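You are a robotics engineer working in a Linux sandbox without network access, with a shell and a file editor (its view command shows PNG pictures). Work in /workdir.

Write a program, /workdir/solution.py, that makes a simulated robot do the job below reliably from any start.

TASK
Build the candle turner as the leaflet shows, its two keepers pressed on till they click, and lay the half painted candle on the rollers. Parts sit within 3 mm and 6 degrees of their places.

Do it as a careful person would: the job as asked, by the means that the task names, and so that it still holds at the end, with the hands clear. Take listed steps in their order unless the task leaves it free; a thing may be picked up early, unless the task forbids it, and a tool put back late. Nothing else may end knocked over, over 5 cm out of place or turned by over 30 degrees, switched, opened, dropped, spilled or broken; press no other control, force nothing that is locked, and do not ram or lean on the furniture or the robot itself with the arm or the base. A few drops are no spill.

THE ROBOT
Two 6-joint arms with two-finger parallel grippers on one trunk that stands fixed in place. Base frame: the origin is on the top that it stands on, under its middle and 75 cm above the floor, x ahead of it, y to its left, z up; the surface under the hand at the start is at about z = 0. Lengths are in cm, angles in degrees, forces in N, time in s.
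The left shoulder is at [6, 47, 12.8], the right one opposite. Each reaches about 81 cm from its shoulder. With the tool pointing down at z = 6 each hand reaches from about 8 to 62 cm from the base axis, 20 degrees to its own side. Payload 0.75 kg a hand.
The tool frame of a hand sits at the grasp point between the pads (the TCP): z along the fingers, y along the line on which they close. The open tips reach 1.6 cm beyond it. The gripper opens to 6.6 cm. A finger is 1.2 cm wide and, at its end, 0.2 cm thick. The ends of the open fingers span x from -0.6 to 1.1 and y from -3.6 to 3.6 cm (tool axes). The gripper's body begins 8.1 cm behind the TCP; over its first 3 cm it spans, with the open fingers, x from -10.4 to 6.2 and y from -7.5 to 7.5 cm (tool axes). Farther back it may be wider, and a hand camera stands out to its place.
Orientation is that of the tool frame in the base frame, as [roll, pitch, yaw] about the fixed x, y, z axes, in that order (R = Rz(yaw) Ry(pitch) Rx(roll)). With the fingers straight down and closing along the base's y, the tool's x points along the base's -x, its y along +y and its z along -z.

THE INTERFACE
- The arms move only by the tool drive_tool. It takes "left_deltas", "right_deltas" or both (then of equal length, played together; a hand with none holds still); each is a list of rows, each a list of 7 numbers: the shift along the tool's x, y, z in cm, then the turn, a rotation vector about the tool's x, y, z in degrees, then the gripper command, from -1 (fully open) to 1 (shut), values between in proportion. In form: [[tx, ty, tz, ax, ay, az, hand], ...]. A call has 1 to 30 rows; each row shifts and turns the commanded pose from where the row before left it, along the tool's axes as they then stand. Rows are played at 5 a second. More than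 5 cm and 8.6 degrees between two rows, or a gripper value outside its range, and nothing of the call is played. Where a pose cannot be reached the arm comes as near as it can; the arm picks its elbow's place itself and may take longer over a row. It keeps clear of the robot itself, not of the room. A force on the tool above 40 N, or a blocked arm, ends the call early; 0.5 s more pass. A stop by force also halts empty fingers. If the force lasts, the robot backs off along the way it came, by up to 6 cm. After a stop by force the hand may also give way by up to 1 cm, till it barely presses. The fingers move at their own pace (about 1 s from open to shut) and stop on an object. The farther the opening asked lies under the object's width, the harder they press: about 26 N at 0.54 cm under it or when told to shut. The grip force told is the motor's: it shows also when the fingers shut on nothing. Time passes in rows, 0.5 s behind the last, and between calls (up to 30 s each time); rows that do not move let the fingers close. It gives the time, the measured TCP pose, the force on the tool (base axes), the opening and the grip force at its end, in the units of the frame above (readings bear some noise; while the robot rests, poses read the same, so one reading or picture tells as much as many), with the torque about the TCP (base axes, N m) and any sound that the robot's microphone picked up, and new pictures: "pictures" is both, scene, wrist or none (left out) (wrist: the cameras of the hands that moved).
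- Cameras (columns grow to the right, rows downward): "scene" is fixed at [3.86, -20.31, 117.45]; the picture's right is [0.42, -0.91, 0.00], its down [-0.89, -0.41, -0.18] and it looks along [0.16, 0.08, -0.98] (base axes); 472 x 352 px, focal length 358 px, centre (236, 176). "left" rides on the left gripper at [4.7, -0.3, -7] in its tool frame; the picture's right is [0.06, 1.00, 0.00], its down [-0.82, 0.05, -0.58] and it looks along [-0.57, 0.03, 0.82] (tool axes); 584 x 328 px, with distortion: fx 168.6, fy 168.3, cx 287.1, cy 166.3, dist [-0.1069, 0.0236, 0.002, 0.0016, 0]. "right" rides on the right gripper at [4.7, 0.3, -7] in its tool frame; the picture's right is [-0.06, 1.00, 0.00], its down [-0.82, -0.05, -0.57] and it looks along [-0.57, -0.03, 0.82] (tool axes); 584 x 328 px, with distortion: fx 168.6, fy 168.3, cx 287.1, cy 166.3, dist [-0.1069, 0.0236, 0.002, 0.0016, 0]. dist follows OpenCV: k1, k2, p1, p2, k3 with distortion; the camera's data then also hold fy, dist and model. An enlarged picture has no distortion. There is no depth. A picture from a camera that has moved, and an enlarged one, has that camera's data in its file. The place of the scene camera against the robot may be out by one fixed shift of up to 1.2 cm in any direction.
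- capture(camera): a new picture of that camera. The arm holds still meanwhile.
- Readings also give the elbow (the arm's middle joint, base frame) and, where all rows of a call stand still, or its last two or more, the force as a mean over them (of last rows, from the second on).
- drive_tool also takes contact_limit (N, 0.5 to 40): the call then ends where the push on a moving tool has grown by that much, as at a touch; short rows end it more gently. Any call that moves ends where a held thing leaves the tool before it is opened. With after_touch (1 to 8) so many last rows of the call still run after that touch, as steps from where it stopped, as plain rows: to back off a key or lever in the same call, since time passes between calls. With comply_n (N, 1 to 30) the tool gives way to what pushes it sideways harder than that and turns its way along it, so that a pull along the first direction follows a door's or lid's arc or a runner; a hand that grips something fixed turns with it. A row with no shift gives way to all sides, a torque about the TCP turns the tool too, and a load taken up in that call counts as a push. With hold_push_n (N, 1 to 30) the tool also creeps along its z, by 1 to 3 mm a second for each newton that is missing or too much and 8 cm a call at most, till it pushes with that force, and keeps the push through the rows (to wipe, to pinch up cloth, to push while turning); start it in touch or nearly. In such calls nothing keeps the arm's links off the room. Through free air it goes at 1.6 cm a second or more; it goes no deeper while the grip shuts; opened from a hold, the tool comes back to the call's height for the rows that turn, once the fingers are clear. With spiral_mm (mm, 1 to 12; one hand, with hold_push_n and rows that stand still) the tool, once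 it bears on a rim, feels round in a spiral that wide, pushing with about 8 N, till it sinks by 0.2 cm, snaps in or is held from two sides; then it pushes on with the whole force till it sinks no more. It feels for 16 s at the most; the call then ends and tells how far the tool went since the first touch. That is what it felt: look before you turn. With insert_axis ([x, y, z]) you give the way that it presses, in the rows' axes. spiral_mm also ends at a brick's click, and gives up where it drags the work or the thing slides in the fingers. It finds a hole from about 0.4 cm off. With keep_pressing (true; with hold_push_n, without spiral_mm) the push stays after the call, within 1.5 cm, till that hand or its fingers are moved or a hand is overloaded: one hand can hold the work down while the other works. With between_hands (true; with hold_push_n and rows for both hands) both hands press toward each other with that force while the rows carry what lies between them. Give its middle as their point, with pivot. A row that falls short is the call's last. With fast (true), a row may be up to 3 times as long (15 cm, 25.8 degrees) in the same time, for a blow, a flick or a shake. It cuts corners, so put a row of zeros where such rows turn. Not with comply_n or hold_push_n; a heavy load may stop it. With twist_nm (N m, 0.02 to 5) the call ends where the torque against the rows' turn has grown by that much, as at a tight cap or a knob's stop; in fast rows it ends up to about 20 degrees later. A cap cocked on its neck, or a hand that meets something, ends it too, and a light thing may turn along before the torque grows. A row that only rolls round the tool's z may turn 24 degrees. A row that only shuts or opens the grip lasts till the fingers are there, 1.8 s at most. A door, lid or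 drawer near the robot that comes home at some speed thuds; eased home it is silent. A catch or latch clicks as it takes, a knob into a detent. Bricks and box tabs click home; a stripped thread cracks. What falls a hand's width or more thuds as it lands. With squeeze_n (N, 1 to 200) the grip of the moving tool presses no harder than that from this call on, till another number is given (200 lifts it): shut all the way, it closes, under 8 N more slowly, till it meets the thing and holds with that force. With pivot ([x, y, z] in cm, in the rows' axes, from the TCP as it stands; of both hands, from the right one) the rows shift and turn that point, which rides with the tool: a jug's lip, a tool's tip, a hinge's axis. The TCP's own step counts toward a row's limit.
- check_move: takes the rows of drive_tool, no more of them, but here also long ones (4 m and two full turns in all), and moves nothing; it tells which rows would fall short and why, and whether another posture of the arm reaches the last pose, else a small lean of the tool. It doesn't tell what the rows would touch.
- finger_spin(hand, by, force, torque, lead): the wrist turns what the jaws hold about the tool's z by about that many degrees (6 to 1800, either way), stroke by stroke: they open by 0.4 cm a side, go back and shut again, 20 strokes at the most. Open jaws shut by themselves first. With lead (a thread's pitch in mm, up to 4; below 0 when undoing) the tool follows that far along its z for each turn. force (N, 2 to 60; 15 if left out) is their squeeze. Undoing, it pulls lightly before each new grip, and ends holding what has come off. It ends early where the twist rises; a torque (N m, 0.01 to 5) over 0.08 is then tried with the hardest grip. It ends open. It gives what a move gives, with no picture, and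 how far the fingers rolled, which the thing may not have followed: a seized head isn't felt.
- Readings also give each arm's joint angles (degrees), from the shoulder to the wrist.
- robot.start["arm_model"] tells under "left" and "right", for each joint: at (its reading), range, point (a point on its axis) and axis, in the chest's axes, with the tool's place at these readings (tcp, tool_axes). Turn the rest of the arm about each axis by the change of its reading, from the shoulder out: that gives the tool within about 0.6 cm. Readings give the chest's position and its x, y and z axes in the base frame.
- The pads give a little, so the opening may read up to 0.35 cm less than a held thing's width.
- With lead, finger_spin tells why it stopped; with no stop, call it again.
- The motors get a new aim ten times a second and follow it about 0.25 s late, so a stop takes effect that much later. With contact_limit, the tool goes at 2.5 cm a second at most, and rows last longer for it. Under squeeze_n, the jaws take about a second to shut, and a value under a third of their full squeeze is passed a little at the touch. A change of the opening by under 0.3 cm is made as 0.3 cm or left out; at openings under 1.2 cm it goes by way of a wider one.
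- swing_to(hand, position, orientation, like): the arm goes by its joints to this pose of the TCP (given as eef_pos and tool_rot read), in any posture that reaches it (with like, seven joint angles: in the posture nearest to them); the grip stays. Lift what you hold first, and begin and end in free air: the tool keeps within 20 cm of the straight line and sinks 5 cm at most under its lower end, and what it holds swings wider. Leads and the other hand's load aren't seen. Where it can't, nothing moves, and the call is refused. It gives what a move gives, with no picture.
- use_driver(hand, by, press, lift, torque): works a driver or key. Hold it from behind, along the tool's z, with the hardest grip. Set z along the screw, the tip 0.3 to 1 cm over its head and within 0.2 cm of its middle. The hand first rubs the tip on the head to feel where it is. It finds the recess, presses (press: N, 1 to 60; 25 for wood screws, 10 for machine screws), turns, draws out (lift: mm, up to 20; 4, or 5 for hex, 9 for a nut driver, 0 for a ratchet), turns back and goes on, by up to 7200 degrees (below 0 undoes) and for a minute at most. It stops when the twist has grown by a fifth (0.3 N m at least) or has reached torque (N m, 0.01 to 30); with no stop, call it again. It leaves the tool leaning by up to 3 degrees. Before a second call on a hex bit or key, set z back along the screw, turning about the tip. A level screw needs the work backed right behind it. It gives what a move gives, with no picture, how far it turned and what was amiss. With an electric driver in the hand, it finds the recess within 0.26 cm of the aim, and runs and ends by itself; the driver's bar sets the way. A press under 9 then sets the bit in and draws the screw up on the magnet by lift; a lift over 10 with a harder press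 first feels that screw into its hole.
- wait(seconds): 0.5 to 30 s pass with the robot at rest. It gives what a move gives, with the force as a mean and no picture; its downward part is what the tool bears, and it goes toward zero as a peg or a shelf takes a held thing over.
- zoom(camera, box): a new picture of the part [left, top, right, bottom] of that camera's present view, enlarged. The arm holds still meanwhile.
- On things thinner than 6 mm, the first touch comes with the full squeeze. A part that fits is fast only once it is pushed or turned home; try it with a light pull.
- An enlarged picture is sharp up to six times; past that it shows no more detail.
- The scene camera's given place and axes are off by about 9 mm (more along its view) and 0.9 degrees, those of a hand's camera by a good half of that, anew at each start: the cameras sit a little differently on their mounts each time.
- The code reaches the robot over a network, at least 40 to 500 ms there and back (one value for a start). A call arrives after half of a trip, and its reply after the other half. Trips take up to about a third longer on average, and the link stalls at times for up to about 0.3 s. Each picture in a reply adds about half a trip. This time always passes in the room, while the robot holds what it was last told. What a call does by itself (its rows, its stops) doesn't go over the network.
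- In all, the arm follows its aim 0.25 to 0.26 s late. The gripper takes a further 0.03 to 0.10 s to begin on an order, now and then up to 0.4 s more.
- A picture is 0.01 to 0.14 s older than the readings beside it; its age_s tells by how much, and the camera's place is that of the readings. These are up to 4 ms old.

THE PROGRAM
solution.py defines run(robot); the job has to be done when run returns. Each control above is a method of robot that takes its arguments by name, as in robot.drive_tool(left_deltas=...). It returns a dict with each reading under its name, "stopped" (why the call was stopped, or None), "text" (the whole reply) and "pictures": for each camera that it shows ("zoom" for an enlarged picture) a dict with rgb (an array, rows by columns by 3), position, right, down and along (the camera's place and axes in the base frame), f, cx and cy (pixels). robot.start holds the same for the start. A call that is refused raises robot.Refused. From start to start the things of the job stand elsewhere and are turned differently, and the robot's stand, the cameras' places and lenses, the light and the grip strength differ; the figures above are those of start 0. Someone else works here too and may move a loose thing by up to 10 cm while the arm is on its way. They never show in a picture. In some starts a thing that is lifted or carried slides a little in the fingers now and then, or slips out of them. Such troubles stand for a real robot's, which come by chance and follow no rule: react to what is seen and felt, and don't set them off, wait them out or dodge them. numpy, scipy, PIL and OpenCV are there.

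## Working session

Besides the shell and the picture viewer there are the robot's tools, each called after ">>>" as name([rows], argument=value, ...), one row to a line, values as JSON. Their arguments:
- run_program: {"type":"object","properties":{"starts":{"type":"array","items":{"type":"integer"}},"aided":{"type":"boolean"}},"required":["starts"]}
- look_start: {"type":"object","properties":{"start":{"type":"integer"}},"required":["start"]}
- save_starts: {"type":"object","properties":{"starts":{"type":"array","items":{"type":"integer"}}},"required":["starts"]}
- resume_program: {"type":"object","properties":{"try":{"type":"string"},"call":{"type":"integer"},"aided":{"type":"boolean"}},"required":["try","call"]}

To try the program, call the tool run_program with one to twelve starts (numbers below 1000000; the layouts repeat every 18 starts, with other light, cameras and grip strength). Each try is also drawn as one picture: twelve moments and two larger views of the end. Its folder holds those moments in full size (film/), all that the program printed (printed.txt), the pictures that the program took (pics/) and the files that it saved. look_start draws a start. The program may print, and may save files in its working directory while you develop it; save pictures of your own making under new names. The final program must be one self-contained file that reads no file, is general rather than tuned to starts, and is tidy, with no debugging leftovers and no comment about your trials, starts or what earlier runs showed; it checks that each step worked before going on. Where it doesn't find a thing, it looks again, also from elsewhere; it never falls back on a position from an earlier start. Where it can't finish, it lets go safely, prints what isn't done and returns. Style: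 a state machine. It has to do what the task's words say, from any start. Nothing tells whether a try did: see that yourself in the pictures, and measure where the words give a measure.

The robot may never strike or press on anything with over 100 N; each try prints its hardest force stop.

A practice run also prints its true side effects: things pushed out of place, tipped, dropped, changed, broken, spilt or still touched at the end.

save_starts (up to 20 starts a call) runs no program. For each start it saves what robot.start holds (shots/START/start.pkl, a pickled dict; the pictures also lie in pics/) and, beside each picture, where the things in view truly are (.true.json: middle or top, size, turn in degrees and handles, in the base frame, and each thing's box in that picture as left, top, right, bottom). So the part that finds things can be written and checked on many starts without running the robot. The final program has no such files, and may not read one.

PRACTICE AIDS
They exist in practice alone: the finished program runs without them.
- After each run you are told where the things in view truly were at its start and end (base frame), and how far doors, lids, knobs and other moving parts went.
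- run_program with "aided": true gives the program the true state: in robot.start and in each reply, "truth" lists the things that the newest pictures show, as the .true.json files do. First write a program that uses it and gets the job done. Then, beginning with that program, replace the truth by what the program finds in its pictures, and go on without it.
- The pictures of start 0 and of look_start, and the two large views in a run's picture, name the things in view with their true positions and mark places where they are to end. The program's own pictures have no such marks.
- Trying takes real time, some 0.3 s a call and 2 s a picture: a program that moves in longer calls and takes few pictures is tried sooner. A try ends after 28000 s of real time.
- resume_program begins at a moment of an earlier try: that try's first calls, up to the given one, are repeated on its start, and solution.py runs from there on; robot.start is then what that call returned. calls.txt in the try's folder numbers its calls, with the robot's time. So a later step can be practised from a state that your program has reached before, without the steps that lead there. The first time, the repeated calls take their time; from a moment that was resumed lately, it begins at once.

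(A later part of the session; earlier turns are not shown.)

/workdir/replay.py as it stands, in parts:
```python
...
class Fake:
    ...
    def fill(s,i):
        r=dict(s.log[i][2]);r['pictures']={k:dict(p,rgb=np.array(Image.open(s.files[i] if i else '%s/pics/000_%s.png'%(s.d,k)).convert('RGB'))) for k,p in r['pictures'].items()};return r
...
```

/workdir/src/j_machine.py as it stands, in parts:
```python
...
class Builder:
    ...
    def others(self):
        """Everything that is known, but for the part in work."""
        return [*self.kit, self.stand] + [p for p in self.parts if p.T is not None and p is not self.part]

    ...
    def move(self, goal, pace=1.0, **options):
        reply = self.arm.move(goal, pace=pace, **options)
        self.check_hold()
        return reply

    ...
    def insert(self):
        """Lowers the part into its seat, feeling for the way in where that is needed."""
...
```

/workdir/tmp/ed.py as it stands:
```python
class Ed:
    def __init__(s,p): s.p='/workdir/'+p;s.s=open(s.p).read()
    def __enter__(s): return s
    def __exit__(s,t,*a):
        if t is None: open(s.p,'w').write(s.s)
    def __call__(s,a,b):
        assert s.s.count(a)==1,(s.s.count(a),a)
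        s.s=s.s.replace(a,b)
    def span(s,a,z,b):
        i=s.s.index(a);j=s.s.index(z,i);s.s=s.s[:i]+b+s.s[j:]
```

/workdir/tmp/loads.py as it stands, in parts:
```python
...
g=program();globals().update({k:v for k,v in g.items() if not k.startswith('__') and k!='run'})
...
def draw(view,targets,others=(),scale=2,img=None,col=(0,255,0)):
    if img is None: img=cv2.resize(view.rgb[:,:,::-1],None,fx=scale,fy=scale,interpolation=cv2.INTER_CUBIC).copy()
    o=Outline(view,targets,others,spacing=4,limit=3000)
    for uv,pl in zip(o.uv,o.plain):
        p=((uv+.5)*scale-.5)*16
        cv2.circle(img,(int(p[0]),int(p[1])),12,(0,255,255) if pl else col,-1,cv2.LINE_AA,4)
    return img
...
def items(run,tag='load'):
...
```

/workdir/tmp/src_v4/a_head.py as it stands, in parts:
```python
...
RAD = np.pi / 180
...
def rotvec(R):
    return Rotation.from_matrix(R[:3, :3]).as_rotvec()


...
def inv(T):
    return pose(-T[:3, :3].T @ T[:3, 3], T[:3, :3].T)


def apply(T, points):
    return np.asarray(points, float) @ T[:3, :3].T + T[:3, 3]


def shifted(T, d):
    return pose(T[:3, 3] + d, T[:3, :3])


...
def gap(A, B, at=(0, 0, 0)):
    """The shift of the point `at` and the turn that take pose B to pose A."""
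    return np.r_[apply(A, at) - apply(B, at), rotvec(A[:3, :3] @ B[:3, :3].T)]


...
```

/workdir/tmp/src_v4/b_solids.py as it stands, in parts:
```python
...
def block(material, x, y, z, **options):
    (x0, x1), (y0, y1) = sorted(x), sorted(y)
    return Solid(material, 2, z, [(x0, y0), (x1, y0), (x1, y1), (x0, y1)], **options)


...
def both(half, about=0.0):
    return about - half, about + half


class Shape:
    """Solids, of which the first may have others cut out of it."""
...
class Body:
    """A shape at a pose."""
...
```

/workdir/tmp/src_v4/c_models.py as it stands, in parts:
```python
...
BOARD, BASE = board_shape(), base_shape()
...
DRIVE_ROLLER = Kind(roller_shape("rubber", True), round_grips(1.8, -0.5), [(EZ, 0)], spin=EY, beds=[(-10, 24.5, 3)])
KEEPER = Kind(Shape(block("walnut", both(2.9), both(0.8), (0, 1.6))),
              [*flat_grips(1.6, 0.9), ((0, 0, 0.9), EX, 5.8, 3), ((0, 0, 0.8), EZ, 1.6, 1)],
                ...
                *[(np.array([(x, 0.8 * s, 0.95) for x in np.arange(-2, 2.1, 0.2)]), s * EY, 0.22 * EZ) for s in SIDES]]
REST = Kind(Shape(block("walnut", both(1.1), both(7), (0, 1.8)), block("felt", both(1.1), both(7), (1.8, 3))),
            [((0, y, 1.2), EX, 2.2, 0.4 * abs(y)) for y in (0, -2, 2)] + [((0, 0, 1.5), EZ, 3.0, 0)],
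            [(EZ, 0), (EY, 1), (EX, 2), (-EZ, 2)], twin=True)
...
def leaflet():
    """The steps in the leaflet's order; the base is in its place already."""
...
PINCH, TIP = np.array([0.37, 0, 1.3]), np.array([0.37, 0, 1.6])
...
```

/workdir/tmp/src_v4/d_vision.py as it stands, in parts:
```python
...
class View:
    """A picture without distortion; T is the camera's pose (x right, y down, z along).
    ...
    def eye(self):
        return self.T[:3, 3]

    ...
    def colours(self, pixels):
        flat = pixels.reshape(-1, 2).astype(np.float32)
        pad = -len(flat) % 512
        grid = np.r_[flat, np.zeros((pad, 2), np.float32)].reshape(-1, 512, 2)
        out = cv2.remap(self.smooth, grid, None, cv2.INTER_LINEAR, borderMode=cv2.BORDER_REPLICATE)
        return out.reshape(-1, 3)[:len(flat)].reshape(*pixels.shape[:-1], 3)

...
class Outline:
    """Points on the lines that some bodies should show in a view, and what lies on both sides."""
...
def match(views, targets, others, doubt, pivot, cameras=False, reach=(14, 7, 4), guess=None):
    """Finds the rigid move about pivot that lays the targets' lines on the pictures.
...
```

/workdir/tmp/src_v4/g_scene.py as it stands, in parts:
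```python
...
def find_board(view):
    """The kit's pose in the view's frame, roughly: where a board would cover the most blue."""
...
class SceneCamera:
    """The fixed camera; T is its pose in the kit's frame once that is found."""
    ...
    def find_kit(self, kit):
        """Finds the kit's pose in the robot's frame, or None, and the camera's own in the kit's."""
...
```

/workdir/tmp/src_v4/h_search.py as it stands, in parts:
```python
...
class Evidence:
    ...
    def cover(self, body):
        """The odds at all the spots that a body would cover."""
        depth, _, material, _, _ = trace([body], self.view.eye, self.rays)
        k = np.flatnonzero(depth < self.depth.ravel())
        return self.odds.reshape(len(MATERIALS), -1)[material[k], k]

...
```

```bash
cd /workdir && python3 - <<'EOF'
import sys;sys.path.insert(0,'/workdir/tmp')
from ed import Ed
with Ed('src/j_machine.py') as r:
    r("""            fit.merit *= min(len(Outline(view, [after], bodies)) / lines, 1) ** POW
            fit.merit += 0.5 * colours.cover(after).sum() / area - PEN * np.linalg.norm(gap(fit.T, before.T, shape.centre)[:2])
""","""            fit.merit *= np.sqrt(min(len(Outline(view, [after], bodies)) / lines, 1))
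            fit.merit += 0.5 * colours.cover(after).sum() / area
            fit.merit -= 0.06 * np.linalg.norm((after.centre - before.centre)[:2])
""")
EOF
cd tmp && cat > t_rest.py <<'EOF'
from loads import *
runs=[os.path.basename(d) for p in ('023','025') for d in sorted(glob.glob('/workdir/runs/%s_start*'%p))]
D=[]
for run in runs:
    first=None
    for e,make in items(run):
        if e['step']==6 and e.get('truth') and first is None:
            first=1
            try: b,v=make()
            except Exception: continue
            T=b.arm.tool@b.hold.grip;T=shifted(T,e['truth']['centre']-apply(T,REST.shape.centre));D.append((b,v,T))
print(len(D))
for hw,hl,top in((1.1,7,3),(1.07,7,3),(1.04,7,3),(1.07,6.97,2.97),(1.04,6.95,2.97)):
    sh=Shape(block("walnut", both(1.1), both(7), (0, 1.8)), block("felt", both(hw), both(hl), (1.8, top)));E=[]
    for b,v,T in D:
        tool=b.arm.tool;axes=np.kron(np.eye(2),tool[:3,:3]);doubt=np.diag([.3,.03,.3,*np.array([.15,1,.15])*2*RAD])**2
        fit=match([v],[Body(sh,T)],b.others(),axes@doubt@axes.T,apply(tool,PINCH),reach=[10,6,4])
        E.append(np.r_[gap(fit.move@T,T,REST.shape.centre)*[1,1,1,57,57,57],fit.found])
    print(hw,hl,top,np.mean(E,0),np.std(E,0))
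EOF
python3 t_rest.py
```

```text
24
1.1 7 3 [-0.    0.14 -0.23  0.45 -0.02  0.07  0.9 ] [0.03 0.06 0.04 0.28 0.08 0.08 0.05]
1.07 7 3 [-0.01  0.01 -0.1   0.09 -0.02  0.07  0.92] [0.03 0.05 0.04 0.28 0.08 0.08 0.03]
1.04 7 3 [-0.01 -0.12  0.04 -0.35 -0.03  0.05  0.92] [0.03 0.05 0.05 0.27 0.09 0.08 0.04]
1.07 6.97 2.97 [-0.01  0.02 -0.07  0.16 -0.02  0.07  0.92] [0.03 0.05 0.04 0.27 0.08 0.08 0.04]
1.04 6.95 2.97 [-0.01 -0.09  0.07 -0.29 -0.03  0.05  0.92] [0.03 0.06 0.05 0.31 0.09 0.08 0.03]
```

```bash
cd /workdir && sed -i 's/block("felt", both(1.1), both(7), (1.8, 3))/block("felt", both(1.06), both(7), (1.8, 3))/' src/c_models.py && grep -n "felt" src/c_models.py && cd tmp && cat > t_bias.py <<'EOF'
from loads import *
runs=[os.path.basename(d) for p in ('023','025') for d in sorted(glob.glob('/workdir/runs/%s_start*'%p))]
D={}
for run in runs:
    seen=set()
    for e,make in items(run):
        if e.get('truth') and e['step'] not in seen and np.linalg.norm(e['target'][:3,3]-leaflet()[e['step']].seat[:3,3])<1:
            seen.add(e['step'])
            try: b,v=make()
            except Exception: continue
            k=b.part.kind;T=b.arm.tool@b.hold.grip;T=shifted(T,e['truth']['centre']-apply(T,k.shape.centre));D.setdefault(e['step'],[]).append((b,v,T))
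def test(step,sh):
    E=[]
    for b,v,T in D[step]:
        tool=b.arm.tool;axes=np.kron(np.eye(2),tool[:3,:3]);doubt=np.diag([.3,.03,.3,*np.array([.15,1,.15])*2*RAD])**2
        fit=match([v],[Body(sh,T)],b.others(),axes@doubt@axes.T,apply(tool,PINCH),reach=[10,6,4])
        E.append(np.r_[gap(fit.move@T,T,sh.centre)*[1,1,1,57,57,57],fit.found])
    return '%s %s'%(np.mean(E,0),np.std(E,0))
for s in sorted(D): print(leaflet()[s].name,len(D[s]),test(s,leaflet()[s].kind.shape))
for hw,hl in((0.77,2.87),(0.75,2.85)):
    for s in (4,5): print(hw,hl,test(s,Shape(block("walnut", both(hl), both(hw), (0, 1.6)))))
EOF
python3 t_bias.py
```

```text
125:REST = Kind(Shape(block("walnut", both(1.1), both(7), (0, 1.8)), block("felt", both(1.06), both(7), (1.8, 3))),
right post 24 [-0.01 -0.    0.04  0.07 -0.15  0.01  0.66] [0.03 0.03 0.05 0.27 0.4  0.09 0.04]
left post 24 [ 0.02 -0.02  0.04  0.02 -0.4   0.02  0.72] [0.03 0.03 0.04 0.25 0.35 0.08 0.05]
drive roller 24 [ 0.   -0.   -0.03  0.04  0.    0.    0.82] [0.03 0.03 0.05 0.31 0.02 0.1  0.06]
plain roller 24 [-0.   -0.   -0.06  0.18 -0.    0.08  0.76] [0.03 0.07 0.08 0.71 0.02 0.17 0.06]
right keeper 24 [ 0.05 -0.03 -0.14  0.03  0.68  0.02  0.88] [0.04 0.02 0.04 0.03 0.42 0.09 0.03]
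left keeper 24 [ 0.04 -0.02 -0.09  0.01 -0.41  0.03  0.87] [0.07 0.03 0.06 0.02 0.88 0.1  0.05]
hand rest 24 [-0.01 -0.03 -0.05 -0.05 -0.02  0.06  0.92] [0.03 0.05 0.04 0.28 0.09 0.08 0.03]
lacquer pot 24 [ 0.02 -0.01 -0.12  0.12 -0.49  0.    0.82] [0.03 0.04 0.04 0.08 0.21 0.01 0.02]
candle 24 [-0.02  0.03  0.   -0.11 -0.01 -0.03  0.83] [0.03 0.03 0.04 0.34 0.02 0.13 0.03]
0.77 2.87 [-0.02 -0.02  0.    0.02  1.34  0.01  0.88] [0.04 0.02 0.04 0.03 0.43 0.08 0.03]
0.77 2.87 [-0.01 -0.02  0.04  0.01 -0.33  0.02  0.87] [0.05 0.03 0.07 0.02 1.14 0.09 0.04]
0.75 2.85 [-0.07 -0.02  0.09  0.02  1.68  0.02  0.87] [0.04 0.02 0.04 0.02 0.43 0.08 0.03]
0.75 2.85 [-0.06 -0.01  0.13  0.   -0.1   0.02  0.85] [0.08 0.02 0.07 0.02 1.28 0.08 0.06]
```

```bash
cd /workdir && sed -i 's/block("walnut", both(2.9), both(0.8), (0, 1.6))/block("walnut", both(2.885), both(0.785), (0, 1.6))/' src/c_models.py && cd tmp && cat > t_kit.py <<'EOF'
from loads import *
r=replay.Fake('/workdir/runs/027_start126')
_m=g['match']
def m(*a,**k):
    f=_m(*a,**k);print('  fit %.2f %d'%(f.found,f.count),gap(f.move,np.eye(4))*[1,1,1,57,57,57]);return f
g['match']=m
for first in (5,69,85):
    i=min(k for k in r.files if k>=first);r.i=i-1;sc=SceneCamera(r);print(i,r.log[i][1])
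    v=View(r.fill(i)['pictures']['zoom'],sc.given);T=find_board(v);print(' rough',T[:3,3],rotvec(T)*57.3)
    K=sc.find_kit([Body(BOARD,np.eye(4)),Body(BASE,np.eye(4))]);print(None if K is None else K[:3,3])
    if first==69:
        v.T=inv(T)@sc.given;cv2.imwrite('m.png',draw(v,[Body(BOARD,np.eye(4)),Body(BASE,np.eye(4))],[],2))
EOF
python3 t_kit.py; grep " base " ../runs/027_start126/trace.txt | sed -n 4,12p
```

```text
5 {'camera': 'scene', 'box': [0, 0, 472, 352]}
 rough [ 32.5 -18.    0. ] [0. 0. 0.]
  fit 0.71 591 [ 0.31  0.1  -1.56 -0.16 -0.19 -0.72]
  fit 0.74 2222 [ 0.05 -0.04 -0.31 -0.42 -0.36 -0.08]
[ 32.86 -17.94  -0.  ]
69 {'camera': 'scene', 'box': [0, 0, 472, 352]}
 rough [ 32.  -20.5   0. ] [0. 0. 0.]
  fit 0.78 587 [ 0.58  0.07 -1.45 -0.17 -0.17 -0.63]
  fit 0.86 346 [ 0.07 -0.08 -0.58 -0.39 -0.14 -0.17]
[ 32.65 -20.51  -0.  ]
85 {'camera': 'scene', 'box': [0, 0, 472, 352]}
 rough [ 32.  -20.5   0. ] [0. 0. 0.]
  fit 0.79 587 [ 0.59  0.06 -1.47 -0.18 -0.19 -0.63]
  fit 0.81 2190 [ 0.07 -0.03 -0.37 -0.39 -0.09 -0.05]
[ 32.66 -20.47  -0.  ]
 53   70   base 0.94 [-0.   -0.01 -0.  ] [-0.  0. -0.]
 55   76   base 0.64 [ 0.   -0.01  0.  ] [ 0.  -0.   0.3]
104  163   base 0.81 [-0.03 -0.02 -0.  ] [-0. -0. -0.]
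106  166   base 0.75 [-0.02 -0.04 -0.  ] [0. 0. 0.]
115  178   base 0.84 [-0.02 -0.04 -0.  ] [ 0. -0. -0.]
125  195   base 0.93 [-0.02 -0.04  0.  ] [-0. -0.  0.]
127  197   base 0.92 [-0.01 -0.04  0.  ] [ 0. -0.  0.]
136  208   base 0.87 [-0.02 -0.06  0.  ] [ 0. -0.  0.]
146  224   base 0.92 [-0.02 -0.06  0.  ] [ 0. -0.  0.]
```

View /workdir/tmp/m.png

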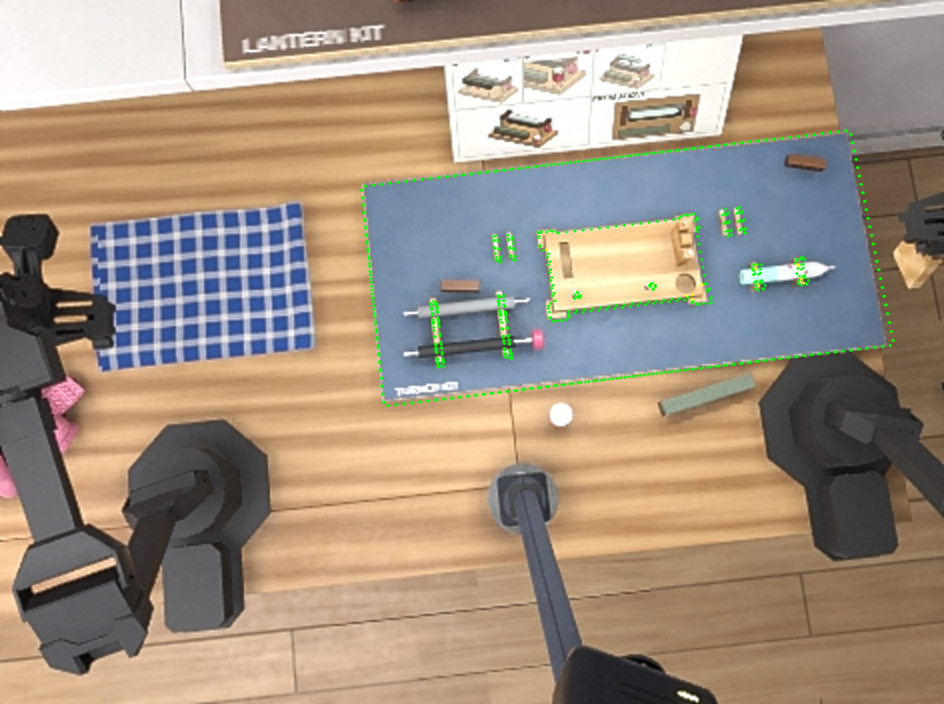

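```bash
cd /workdir && ls && wc -l src/*.py
```

```text
__pycache__
build.sh
calib1.py
calib2.py
calib3.py
dbg.py
dev.py
dev_old.py
exp0.py
exp1.py
exp2.py
exp3.py
exp4.py
exp5.py
exp6.py
geom.py
kin1.py
kin2.py
mont.py
pics
replay.py
runs
shots
solution.py
src
start0
tmp
tr.sh
   72 src/a_head.py
  202 src/b_solids.py
  200 src/c_models.py
  260 src/d_vision.py
   63 src/e_kin.py
  285 src/f_arm.py
   70 src/g_scene.py
  173 src/h_search.py
  137 src/i_plan.py
  515 src/j_machine.py
 1977 total
```

```bash
cd /workdir && cat src/j_machine.py
```

```text
# ----------------------------------------------------------------------------- the job


class Part(Body):
    """A part of the kit; T is None while its place isn't known."""

    def __init__(self, kind):
        super().__init__(kind.shape, None)
        self.kind, self.misses = kind, []
        self.seated = self.tumbled = self.lost = False

    def told_apart(self, T, view):
        """Of the poses that look like T in outline, the one that the view bears out."""
        return true_roll(T, view) if self.tumbled and self.kind is KEEPER else T


class Dropped(Exception):
    """The part has left the fingers."""


class Builder:
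    """The state machine. Each state is a method that returns the next state."""

    PATIENCE = 16

    def __init__(self, robot):
        self.arms = {side: Arm(robot, side) for side in ("left", "right")}
        self.scene = SceneCamera(robot)
        self.steps = leaflet()
        self.parts = [Part(step.kind) for step in self.steps]
        self.base = Body(BASE, np.eye(4))
        self.kit = [Body(BOARD, np.eye(4)), self.base]
        self.stand = Body(STAND, np.eye(4))
        self.board = Ground(self.kit)
        self.arm = self.step = self.part = self.hold = self.target = None
        self.ready, self.holding = set(), False

    def run(self):
        state = self.set_up
        while state:
            try:
                state = state()
            except Dropped:
                state = self.recover

    def retry(self, state, weight=1):
        """The state to go on with after a setback, unless the step has had too many."""
        self.step.setbacks += weight
        if self.step.setbacks < self.PATIENCE:
            return state
        return self.put_back if self.holding else self.finish

    # ---- what is where

    def others(self):
        """Everything that is known, but for the part in work."""
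        return [*self.kit, self.stand] + [p for p in self.parts if p.T is not None and p is not self.part]

    def everything(self):
        lying = self.part is not None and self.part.T is not None and not self.holding
        return self.others() + [self.part] * lying

    def ground(self):
        return Ground([p for p in self.others() if isinstance(p, Part) and p.seated] + [self.stand], self.board)

    @property
    def load(self):
        return Body(self.part.shape, self.arm.tool @ self.hold.grip)

    def look(self, at, zoom=1.3):
        """A picture from the working hand, its pose corrected against the kit."""
        arm = self.arm
        view = arm.picture(zoom, at)
        if self.holding:
            view.load = [Body(self.part.shape, inv(arm.mount) @ self.hold.grip)]
        arm.cast = balance(view, self.everything())
        arm.calibrate(view, self.kit, self.everything())
        return view

    def overview(self):
        """Enlarged pictures of the whole workplace from the scene camera."""
        spots = [np.array([x, y, 1.0]) for x in (-18, 6) for y in (-26, 1, 28)]
        views = [self.scene.picture(self.scene.zoom_for(40, p), p) for p in spots]
        for view in views:
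            view.limbs = [Body(b.shape, inv(view.T) @ b.T) for arm in self.arms.values() for b in arm.limbs()]
        return views

    def seek(self, views):
        """Searches the views for the part in work; true if it is found."""
        part = self.part
        T, quality = search(part, views, self.others(), self.ground())
        part.T = T if quality > (0.2 if part.lost else 0.5) else None
        return part.T is not None

    def seek_below(self):
        return self.seek([self.look(apply(self.arm.tool, [2, 0, 8]), 1.0)])

    # ---- moves

    def travel(self, goal):
        """Takes the working hand up, across and down to a pose, no higher than it has to."""
        arm, start = self.arm, self.arm.tool
        points = np.r_[PALM[::2], finger_points(max(arm.jaw, arm.opening))[::2]]
        if self.holding:
            points = np.r_[points, apply(self.hold.grip, self.part.kind.hull)]
        bodies = self.everything()
        for level in min(start[2, 3], goal[2, 3]) + np.arange(0, 20, 1.5):
            a, b = (shifted(T, max(level - T[2, 3], 0) * EZ) for T in (start, goal))
            poses = [a] + [arm.true(q) for q in arm.route(a, b, 2.5)]
            swept = np.concatenate([apply(T, points) for T in poses])
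            if clearance(swept, bodies) > 1.6 and swept[:, 2].min() > 5.2:
                break
        arm.move(*([a, b] if a[2, 3] > start[2, 3] + 0.01 else [b]))
        self.check_hold()
        if b[2, 3] > goal[2, 3] + 0.01:
            self.move(goal, pace=1.8)

    def move(self, goal, pace=1.0, **options):
        reply = self.arm.move(goal, pace=pace, **options)
        self.check_hold()
        return reply

    def rise(self, height, pace=1.3):
        self.move(shifted(self.arm.tool, height * EZ), pace)
        if not self.arm.synced:
            self.arm.sync()

    def check_hold(self):
        if self.holding and self.arm.opening < self.hold.width - 0.6:
            raise Dropped

    def park(self):
        if self.arm:
            self.travel(self.arm.stand @ self.arm.park)
            self.arm = None

    def use(self, arm):
        """Makes an arm the working one; on its first use it learns where it truly is."""
        if arm is not self.arm:
            self.park()
            self.arm = arm
        if arm.side in self.ready:
            return
        spots = {"right": [((-6, -10, 16), 0, 10), ((-3, 2, 14), 40, 10), ((-2, -6, 13), -10, -5)],
                 "left": [((-6, 20, 17), -30, 10), ((-3, 16, 16), -60, 20), ((-8, 18, 14), -20, 15)]}[arm.side]
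        good, mounted = 0, False
        for spot in spots * 2:
            self.travel(tool_pose(*spot))
            mounted = mounted or arm.find_mount()
            good += self.look(apply(arm.tool, [2, 0, 8])).sure
            if good == 3:
                break
        self.ready.add(arm.side)

    def down_to(self, height, pace=0.3, free=False):
        """Lowers the part toward a height over its target and tells where it has got to from there."""
        self.move(self.hold.tool_for(shifted(self.target, height * EZ)), pace=pace, free=free)
        return gap(self.load.T, self.target)[:3]

    def feel_round(self):
        """Has the part, which stands on a rim, feel for the way in."""
        arm = self.arm
        arm.drive([arm.aim] * 3, hold_push_n=8, spiral_mm=4, insert_axis=(-arm.tool[2, :3]).tolist())
        self.check_hold()
        arm.sync()

    def bear_down(self, tool, forces):
        """Pushes harder and harder at a pose of the tool till there is a click or it sinks too far."""
        arm, aim = self.arm, tool
        for force in forces:
            drift = gap(arm.tool, tool, TIP)
            if arm.clicks or drift[2] < -0.35:
                break
            aim = nudged(aim, -0.6 * drift * [1, 1, 0, 1, 1, 1], apply(tool, TIP))
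            arm.push(aim, force)
            self.check_hold()

    def let_go(self):
        """Opens the fingers as far as there is room, and draws them off the part."""
        arm, hold = self.arm, self.hold
        self.part.T, self.holding = self.load.T, False
        arm.grip(hold.width + max(room_to_open(hold, self.part.kind, self.part.T, self.others()), 0.6))
        if arm.opening < arm.jaw - 0.25:
            arm.grip(hold.width + 0.1)
        self.rise_clear()

    def rise_clear(self):
        """Lifts the empty hand till its fingers have room to open wide, and opens them."""
        points = apply(self.arm.tool, finger_points(0, 2.2, 4.4, OPEN))
        heights = (h for h in np.arange(1, 9, 0.5) if clearance(points + h * EZ, self.everything()) > 0.6)
        self.rise(next(heights, 9), 0.7)
        self.arm.jaw = OPEN
        self.rise(2.5)

    def look_at_load(self):
        return self.look(self.load.centre, 1.0 if self.part.shape.size > 6 else 1.4)

    def feel_load(self, view, margin):
        """Finds from a picture whether the part has slid or turned in the fingers.

        A change is believed where it fits better by the margin.
        """
        tool, shape = view.T @ inv(self.arm.mount), self.part.shape
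        pinch, axes = apply(tool, PINCH), np.kron(np.eye(2), tool[:3, :3])
        bodies, view.load = self.others(), []
        colours = Evidence(view, bodies)
        before = Body(shape, tool @ self.hold.grip)
        area, lines = len(colours.cover(before)) + 50, len(Outline(view, [before], bodies)) + 1

        def fit_with(slide, twist, reach, shift=np.zeros(3), swing=0):
            held = Body(shape, nudged(before.T, np.r_[shift, swing * RAD * tool[:3, 1]], pinch))
            doubt = np.diag([slide, 0.03, slide, *np.array([0.15, 1, 0.15]) * twist * RAD]) ** 2
            fit = match([view], [held], bodies, axes @ doubt @ axes.T, pinch, reach=reach)
            fit.T = fit.move @ held.T
            after = Body(shape, fit.T)
            fit.merit *= np.sqrt(min(len(Outline(view, [after], bodies)) / lines, 1))
            fit.merit += 0.5 * colours.cover(after).sum() / area
            fit.merit -= 0.06 * np.linalg.norm((after.centre - before.centre)[:2])
            return fit

        fit = prefer([fit_with(0.005, 0.05, [4]), fit_with(0.1, 2, [10, 6, 4])], margin)
        if fit.found < 0.85:
            level = unit(np.cross(tool[:3, 1], EZ))
            down = np.cross(tool[:3, 1], level)
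            shifts = [d * down for d in np.arange(0.4, 3.7, 0.4)] + [d * level for d in np.arange(-2.8, 3, 0.8)]
            slid = [fit_with(0.25, 2, [10, 6, 4], shift) for shift in shifts]
            swung = [fit_with(0.4, 6, [14, 7, 4], swing=a) for a in (0, -8, 8, -16, 16, -25, 25)]
            fit = prefer([fit, prefer(slid, 0), prefer(swung, 0)], 0.08)
        if fit.found > 0.35:
            self.hold.grip = inv(tool) @ fit.T
        view.load = [Body(shape, inv(self.arm.mount) @ self.hold.grip)]
        return fit.found

    def find_seat(self, view):
        """Finds from a picture where the base, which has some play, and with it the seat truly is."""
        others = [b for b in self.others() if b is not self.base]
        fit = match([view], [Body(BASE, np.eye(4))], others, [0.08, 0.08, 0.01, 1e-4, 1e-4, 0.3 * RAD],
                    np.zeros(3), reach=(6, 4))
        if fit.found > 0.5:
            self.base.T = fit.move
        self.target = self.base.T @ self.seat

    def find_pins(self, view):
        """Moves the target with the post under it, which may lean in its slot."""
        post = self.step.on.part
        upright = Body(post.shape, self.base.T @ self.step.on.seat)
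        others = [b for b in self.others() if b is not post]
        fit = match([view], [upright], others, [0.04, 0.03, 0.01, 1.5 * RAD, 0.3 * RAD, 0.4 * RAD],
                    upright.T[:3, 3], reach=(8, 5, 4))
        if fit.found > 0.5:
            post.T = fit.move @ upright.T
            self.target = fit.move @ self.target

    def miss(self, T):
        """How far a pose of the part is from its seat: sideways, upward, and in degrees."""
        kind, seat = self.part.kind, self.base.T @ self.step.seat
        d = apply(T, kind.shape.centre) - apply(seat, kind.shape.centre)
        if kind.spin is None:
            off = min(angle(T, S) for S in kind.alike(seat))
        else:
            along = (T[:3, :3] @ kind.spin) @ kind.spin
            off = np.arccos(min(abs(along) if kind.twin else along, 1)) / RAD
        return np.linalg.norm(d[:2]), d[2], off

    # ---- states

    def set_up(self):
        """Takes both hands out of the scene camera's way."""
        for arm in self.arms.values():
            arm.sync()
            arm.move(arm.park)
        return self.survey

    def survey(self):
        """Finds the kit and takes stock of the loose parts."""
        kit = self.scene.find_kit(self.kit)
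        if kit is None:
            print("The kit's board could not be found.")
            return self.put_back if self.holding else self.finish
        for arm in self.arms.values():
            arm.move_frame(inv(kit) @ inv(self.stand.T))
        self.stand.T = inv(kit)
        held = self.part if self.holding else None
        loose = sorted((p for p in self.parts if not p.seated and p is not held), key=lambda p: -p.shape.size)
        for part in loose:
            part.T = None
        views = self.overview()
        for self.part in loose:
            self.seek(views)
        self.part = held
        return self.bring if held else self.choose

    def reorient(self):
        """The kit isn't where it was: clears the view for a new survey."""
        self.rise(5)
        self.travel(self.arm.stand @ self.arm.park)
        return self.retry(self.survey, 2)

    def choose(self):
        """Takes up the first step that is still open, once all parts have been looked for."""
        self.step = next((s for s in self.steps if s.part is None), None)
        if self.step is None:
            return self.finish
        home = self.step.seat[:3, 3] * [1, 3, 1]
        loose = sorted((p for p in self.parts if p.kind is self.step.kind and not p.seated),
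                       key=lambda p: np.inf if p.T is None else np.linalg.norm(p.centre - home))
        self.part = next((p for p in self.parts if p.T is None and not p.lost), loose[0])
        return self.find if self.part.T is None else self.prepare

    def find(self):
        """Looks for the part: from where the hand is, from the scene camera, then from several places."""
        part = self.part
        part.T = None
        if self.arm and self.seek_below():
            return self.choose
        self.park()
        if self.seek(self.overview()):
            return self.choose
        for side, spots in (("right", [(-2, -24), (-4, 0), (-20, -8)]), ("left", [(-4, 26), (-20, 24)])):
            self.use(self.arms[side])
            for x, y in spots:
                self.travel(tool_pose((x, y, 20), 0, 5))
                if self.seek_below():
                    return self.choose
        part.misses, part.tumbled, part.lost = [], True, True
        return self.retry(self.choose, 4)

    def prepare(self):
        """Decides how to take the part and where to."""
        way = plan(self.step, self.part.T, self.arms, self.others())
        if way is None:
            self.part.misses.append(self.part.centre)
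            self.arms["right"].barred = []
            return self.retry(self.find, 2)
        self.hold, self.target, self.final = way
        self.seat = self.target
        return self.approach

    def approach(self):
        """Brings the open hand over the part and makes sure of its place."""
        part, hold = self.part, self.hold
        self.use(hold.arm)
        self.arm.jaw = OPEN
        self.travel(shifted(hold.tool_for(part.T), 7 * EZ))
        ground, planned = self.ground(), part.T
        for height in (2.5, 0):
            view = self.look(part.centre)
            if view.astray:
                return self.reorient
            T, found = refine(part.kind, part.T, [view], self.others(), ground, 0.25 + 0.14 * height)
            if found < (0.35 if part.misses else 0.55):
                if height == 0:
                    self.rise(6)
                self.arm.grip(OPEN)
                part.misses.append(part.centre)
                return self.retry(self.find)
            part.T = part.told_apart(T, view) if height else T
            if np.linalg.norm(gap(part.T, planned)[:3]) > 1.5 or angle(part.T, planned) > 15:
                return self.retry(self.prepare)
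            self.arm.jaw = hold.opening
            self.move(shifted(hold.tool_for(part.T), height * EZ), pace=1.2 if height else 0.8)
        return self.grasp

    def grasp(self):
        """Shuts the fingers on the part and lifts it."""
        arm, hold = self.arm, self.hold
        if arm.tool[2, 3] < hold.tool_for(self.part.T)[2, 3] + 0.45:
            arm.grip(0, rows=3)
            if -0.45 < arm.opening - hold.width < 0.3:
                off = gap(inv(arm.tool) @ self.part.T, hold.grip, apply(inv(hold.grip), PINCH))
                hold.grip = nudged(hold.grip, off * [1, 0, 1, 0, 1, 0], PINCH)
                self.holding = True
                self.rise(2.5)
                return self.bring if self.final else self.set_down
            arm.grip(hold.opening)
        arm.barred.append(hold.tool_for(self.part.T))
        self.rise_clear()
        return self.retry(self.find)

    def put_back(self):
        """Picks a free place for a part that won't go in, so that it can be taken afresh."""
        kind, hold, bodies = self.part.kind, self.hold, self.others()
        places, drawbacks = resting_places(kind, self.load.T, 0, bodies, self.arm)
        order = np.argsort(drawbacks + strain(self.arm, hold.tool_for(np.array(places))))
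        roomy = (i for i in order[:50] if room_to_open(hold, kind, shifted(places[i], 0.1 * EZ), bodies))
        self.target, self.part.tumbled = places[next(roomy, order[0])], True
        return self.set_down

    def set_down(self):
        """Puts the part down at a place from which it can be taken better."""
        self.travel(self.hold.tool_for(shifted(self.target, 2.5 * EZ)))
        self.feel_load(self.look_at_load(), 0.04)
        self.down_to(0.6, 0.6, free=True)
        self.down_to(-0.1)
        self.let_go()
        self.part.T = self.board.settle(self.part.kind, self.part.T)
        return self.retry(self.prepare)

    def bring(self):
        """Brings the part over its seat and lines it up by sight."""
        step = self.step
        aside = self.hold.tool_for(shifted(self.target, step.aside + (step.entry + 2) * EZ))
        self.travel(self.arm.within_reach(aside))
        view = self.look_at_load()
        if view.astray:
            return self.reorient
        self.feel_load(view, -0.05 if step.tries % 2 else 0.04)
        self.find_seat(view)
        if step.on:
            self.find_pins(view)
        spare = gap(self.load.T, self.target)[2] - step.entry
        if spare < 1:
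            self.rise(1.5 - spare)
        self.down_to(step.entry + 1.0, 0.7, free=True)
        view = self.look_at_load()
        self.feel_load(view, 0.1)
        if not step.on:
            self.find_seat(view)
        for height in (0.55, 0.45, 0.35, 0.3, 0.25):
            if np.linalg.norm(self.down_to(step.entry + height, free=True)[:2]) < 0.06 + 0.1 * (step.drop > 0):
                break
        return self.insert

    def sink(self):
        """Lowers the part into its seat by stages. False as soon as it stays behind."""
        step = self.step
        floor = step.drop or -0.15
        now = min(gap(self.load.T, self.target)[2], step.entry)
        for height in np.unique(np.maximum(now - np.array([0.45, 0.85, 2]), floor))[::-1]:
            if self.down_to(height)[2] > max(height, 0) + 0.3:
                return False
        return True

    def insert(self):
        """Lowers the part into its seat, feeling for the way in where that is needed."""
        step = self.step
        self.arm.clicks = 0
        home = self.sink()
        if not home and step.firm:
            self.bear_down(self.hold.tool_for(shifted(self.target, 0.2 * EZ)), [step.firm])
            home = gap(self.load.T, self.target)[2] < 0.4
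        if not home and step.tries >= step.feel:
            self.feel_round()
            home = self.arm.clicks > 0 or self.sink()
        if home and step.on:
            self.bear_down(self.hold.tool_for(self.target), (7, 11, 15, 19))
            step.clicked = self.arm.clicks > 0
            self.target = shifted(self.base.T @ self.seat, gap(self.load.T, self.target)[2] * EZ)
            self.down_to(0)
        else:
            self.feel_load(self.look_at_load(), 0.08)
            sideways, high, off = self.miss(self.load.T)
            if not home or high > step.drop + 0.4 or off > 3.5:
                self.rise(step.entry + 0.8 - high, 0.6)
                step.tries += 1
                return self.retry(self.bring if step.tries % 4 else self.put_back)
        self.let_go()
        return self.check

    def check(self):
        """Looks whether the part sits in its place."""
        part, step = self.part, self.step
        views, above = [], self.arm.tool
        for aside in ((0, 0, 0), (-4, 3, 2), (1, -4, 2)):
            if views:
                self.move(self.arm.within_reach(shifted(above, aside)), 1.5)
            views.append(self.look(part.centre, 1.0 if part.shape.size > 6 else 1.4))
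            self.find_seat(views[-1])
            body = Body(part.shape, self.target)
            fit = match(views, [body], self.others(), [0.3, 0.3, 0.15, 2 * RAD, 2 * RAD, 2 * RAD], body.centre,
                        reach=(10, 6, 4))
            part.T = fit.move @ body.T
            sideways, high, off = self.miss(part.T)
            if fit.found > 0.4 and sideways < 0.45 and abs(high) < 0.3 and off < 4:
                if step.on and not step.clicked:
                    return self.retry(self.press)
                part.T, part.seated, step.part = self.target, True, part
                return self.choose
        if step.on and fit.found > 0.4 and sideways < 0.45 and off < 8:
            return self.retry(self.press, 2)
        return self.retry(self.prepare if fit.found > 0.6 else self.find)

    def press(self):
        """Presses a keeper home with the tips of the shut fingers."""
        arm, step = self.arm, self.step
        top = self.hold.tool_for(self.target)
        top = shifted(top, apply(self.target, (0, 0, self.part.shape.high[2])) - apply(top, TIP))
        arm.grip(0.2, rows=3)
        self.move(shifted(top, 1.0 * EZ))
        self.move(shifted(top, 0.3 * EZ), 0.3)
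        self.move(shifted(top, -0.1 * EZ), 0.3, free=False)
        arm.clicks = 0
        self.bear_down(top, (10, 16, 22, 28))
        step.presses += 1
        step.clicked = arm.clicks > 0 or step.presses >= 3
        self.rise_clear()
        return self.check

    def recover(self):
        """After a drop: clears the hand and has the part looked for."""
        self.holding = False
        self.part.T, self.part.tumbled = None, True
        self.arm.grip(OPEN)
        self.rise(5)
        return self.retry(self.find)

    def finish(self):
        self.park()
        for step in self.steps:
            if step.part is None:
                print("Not done:", step.name)


def run(robot):
    Builder(robot).run()
```

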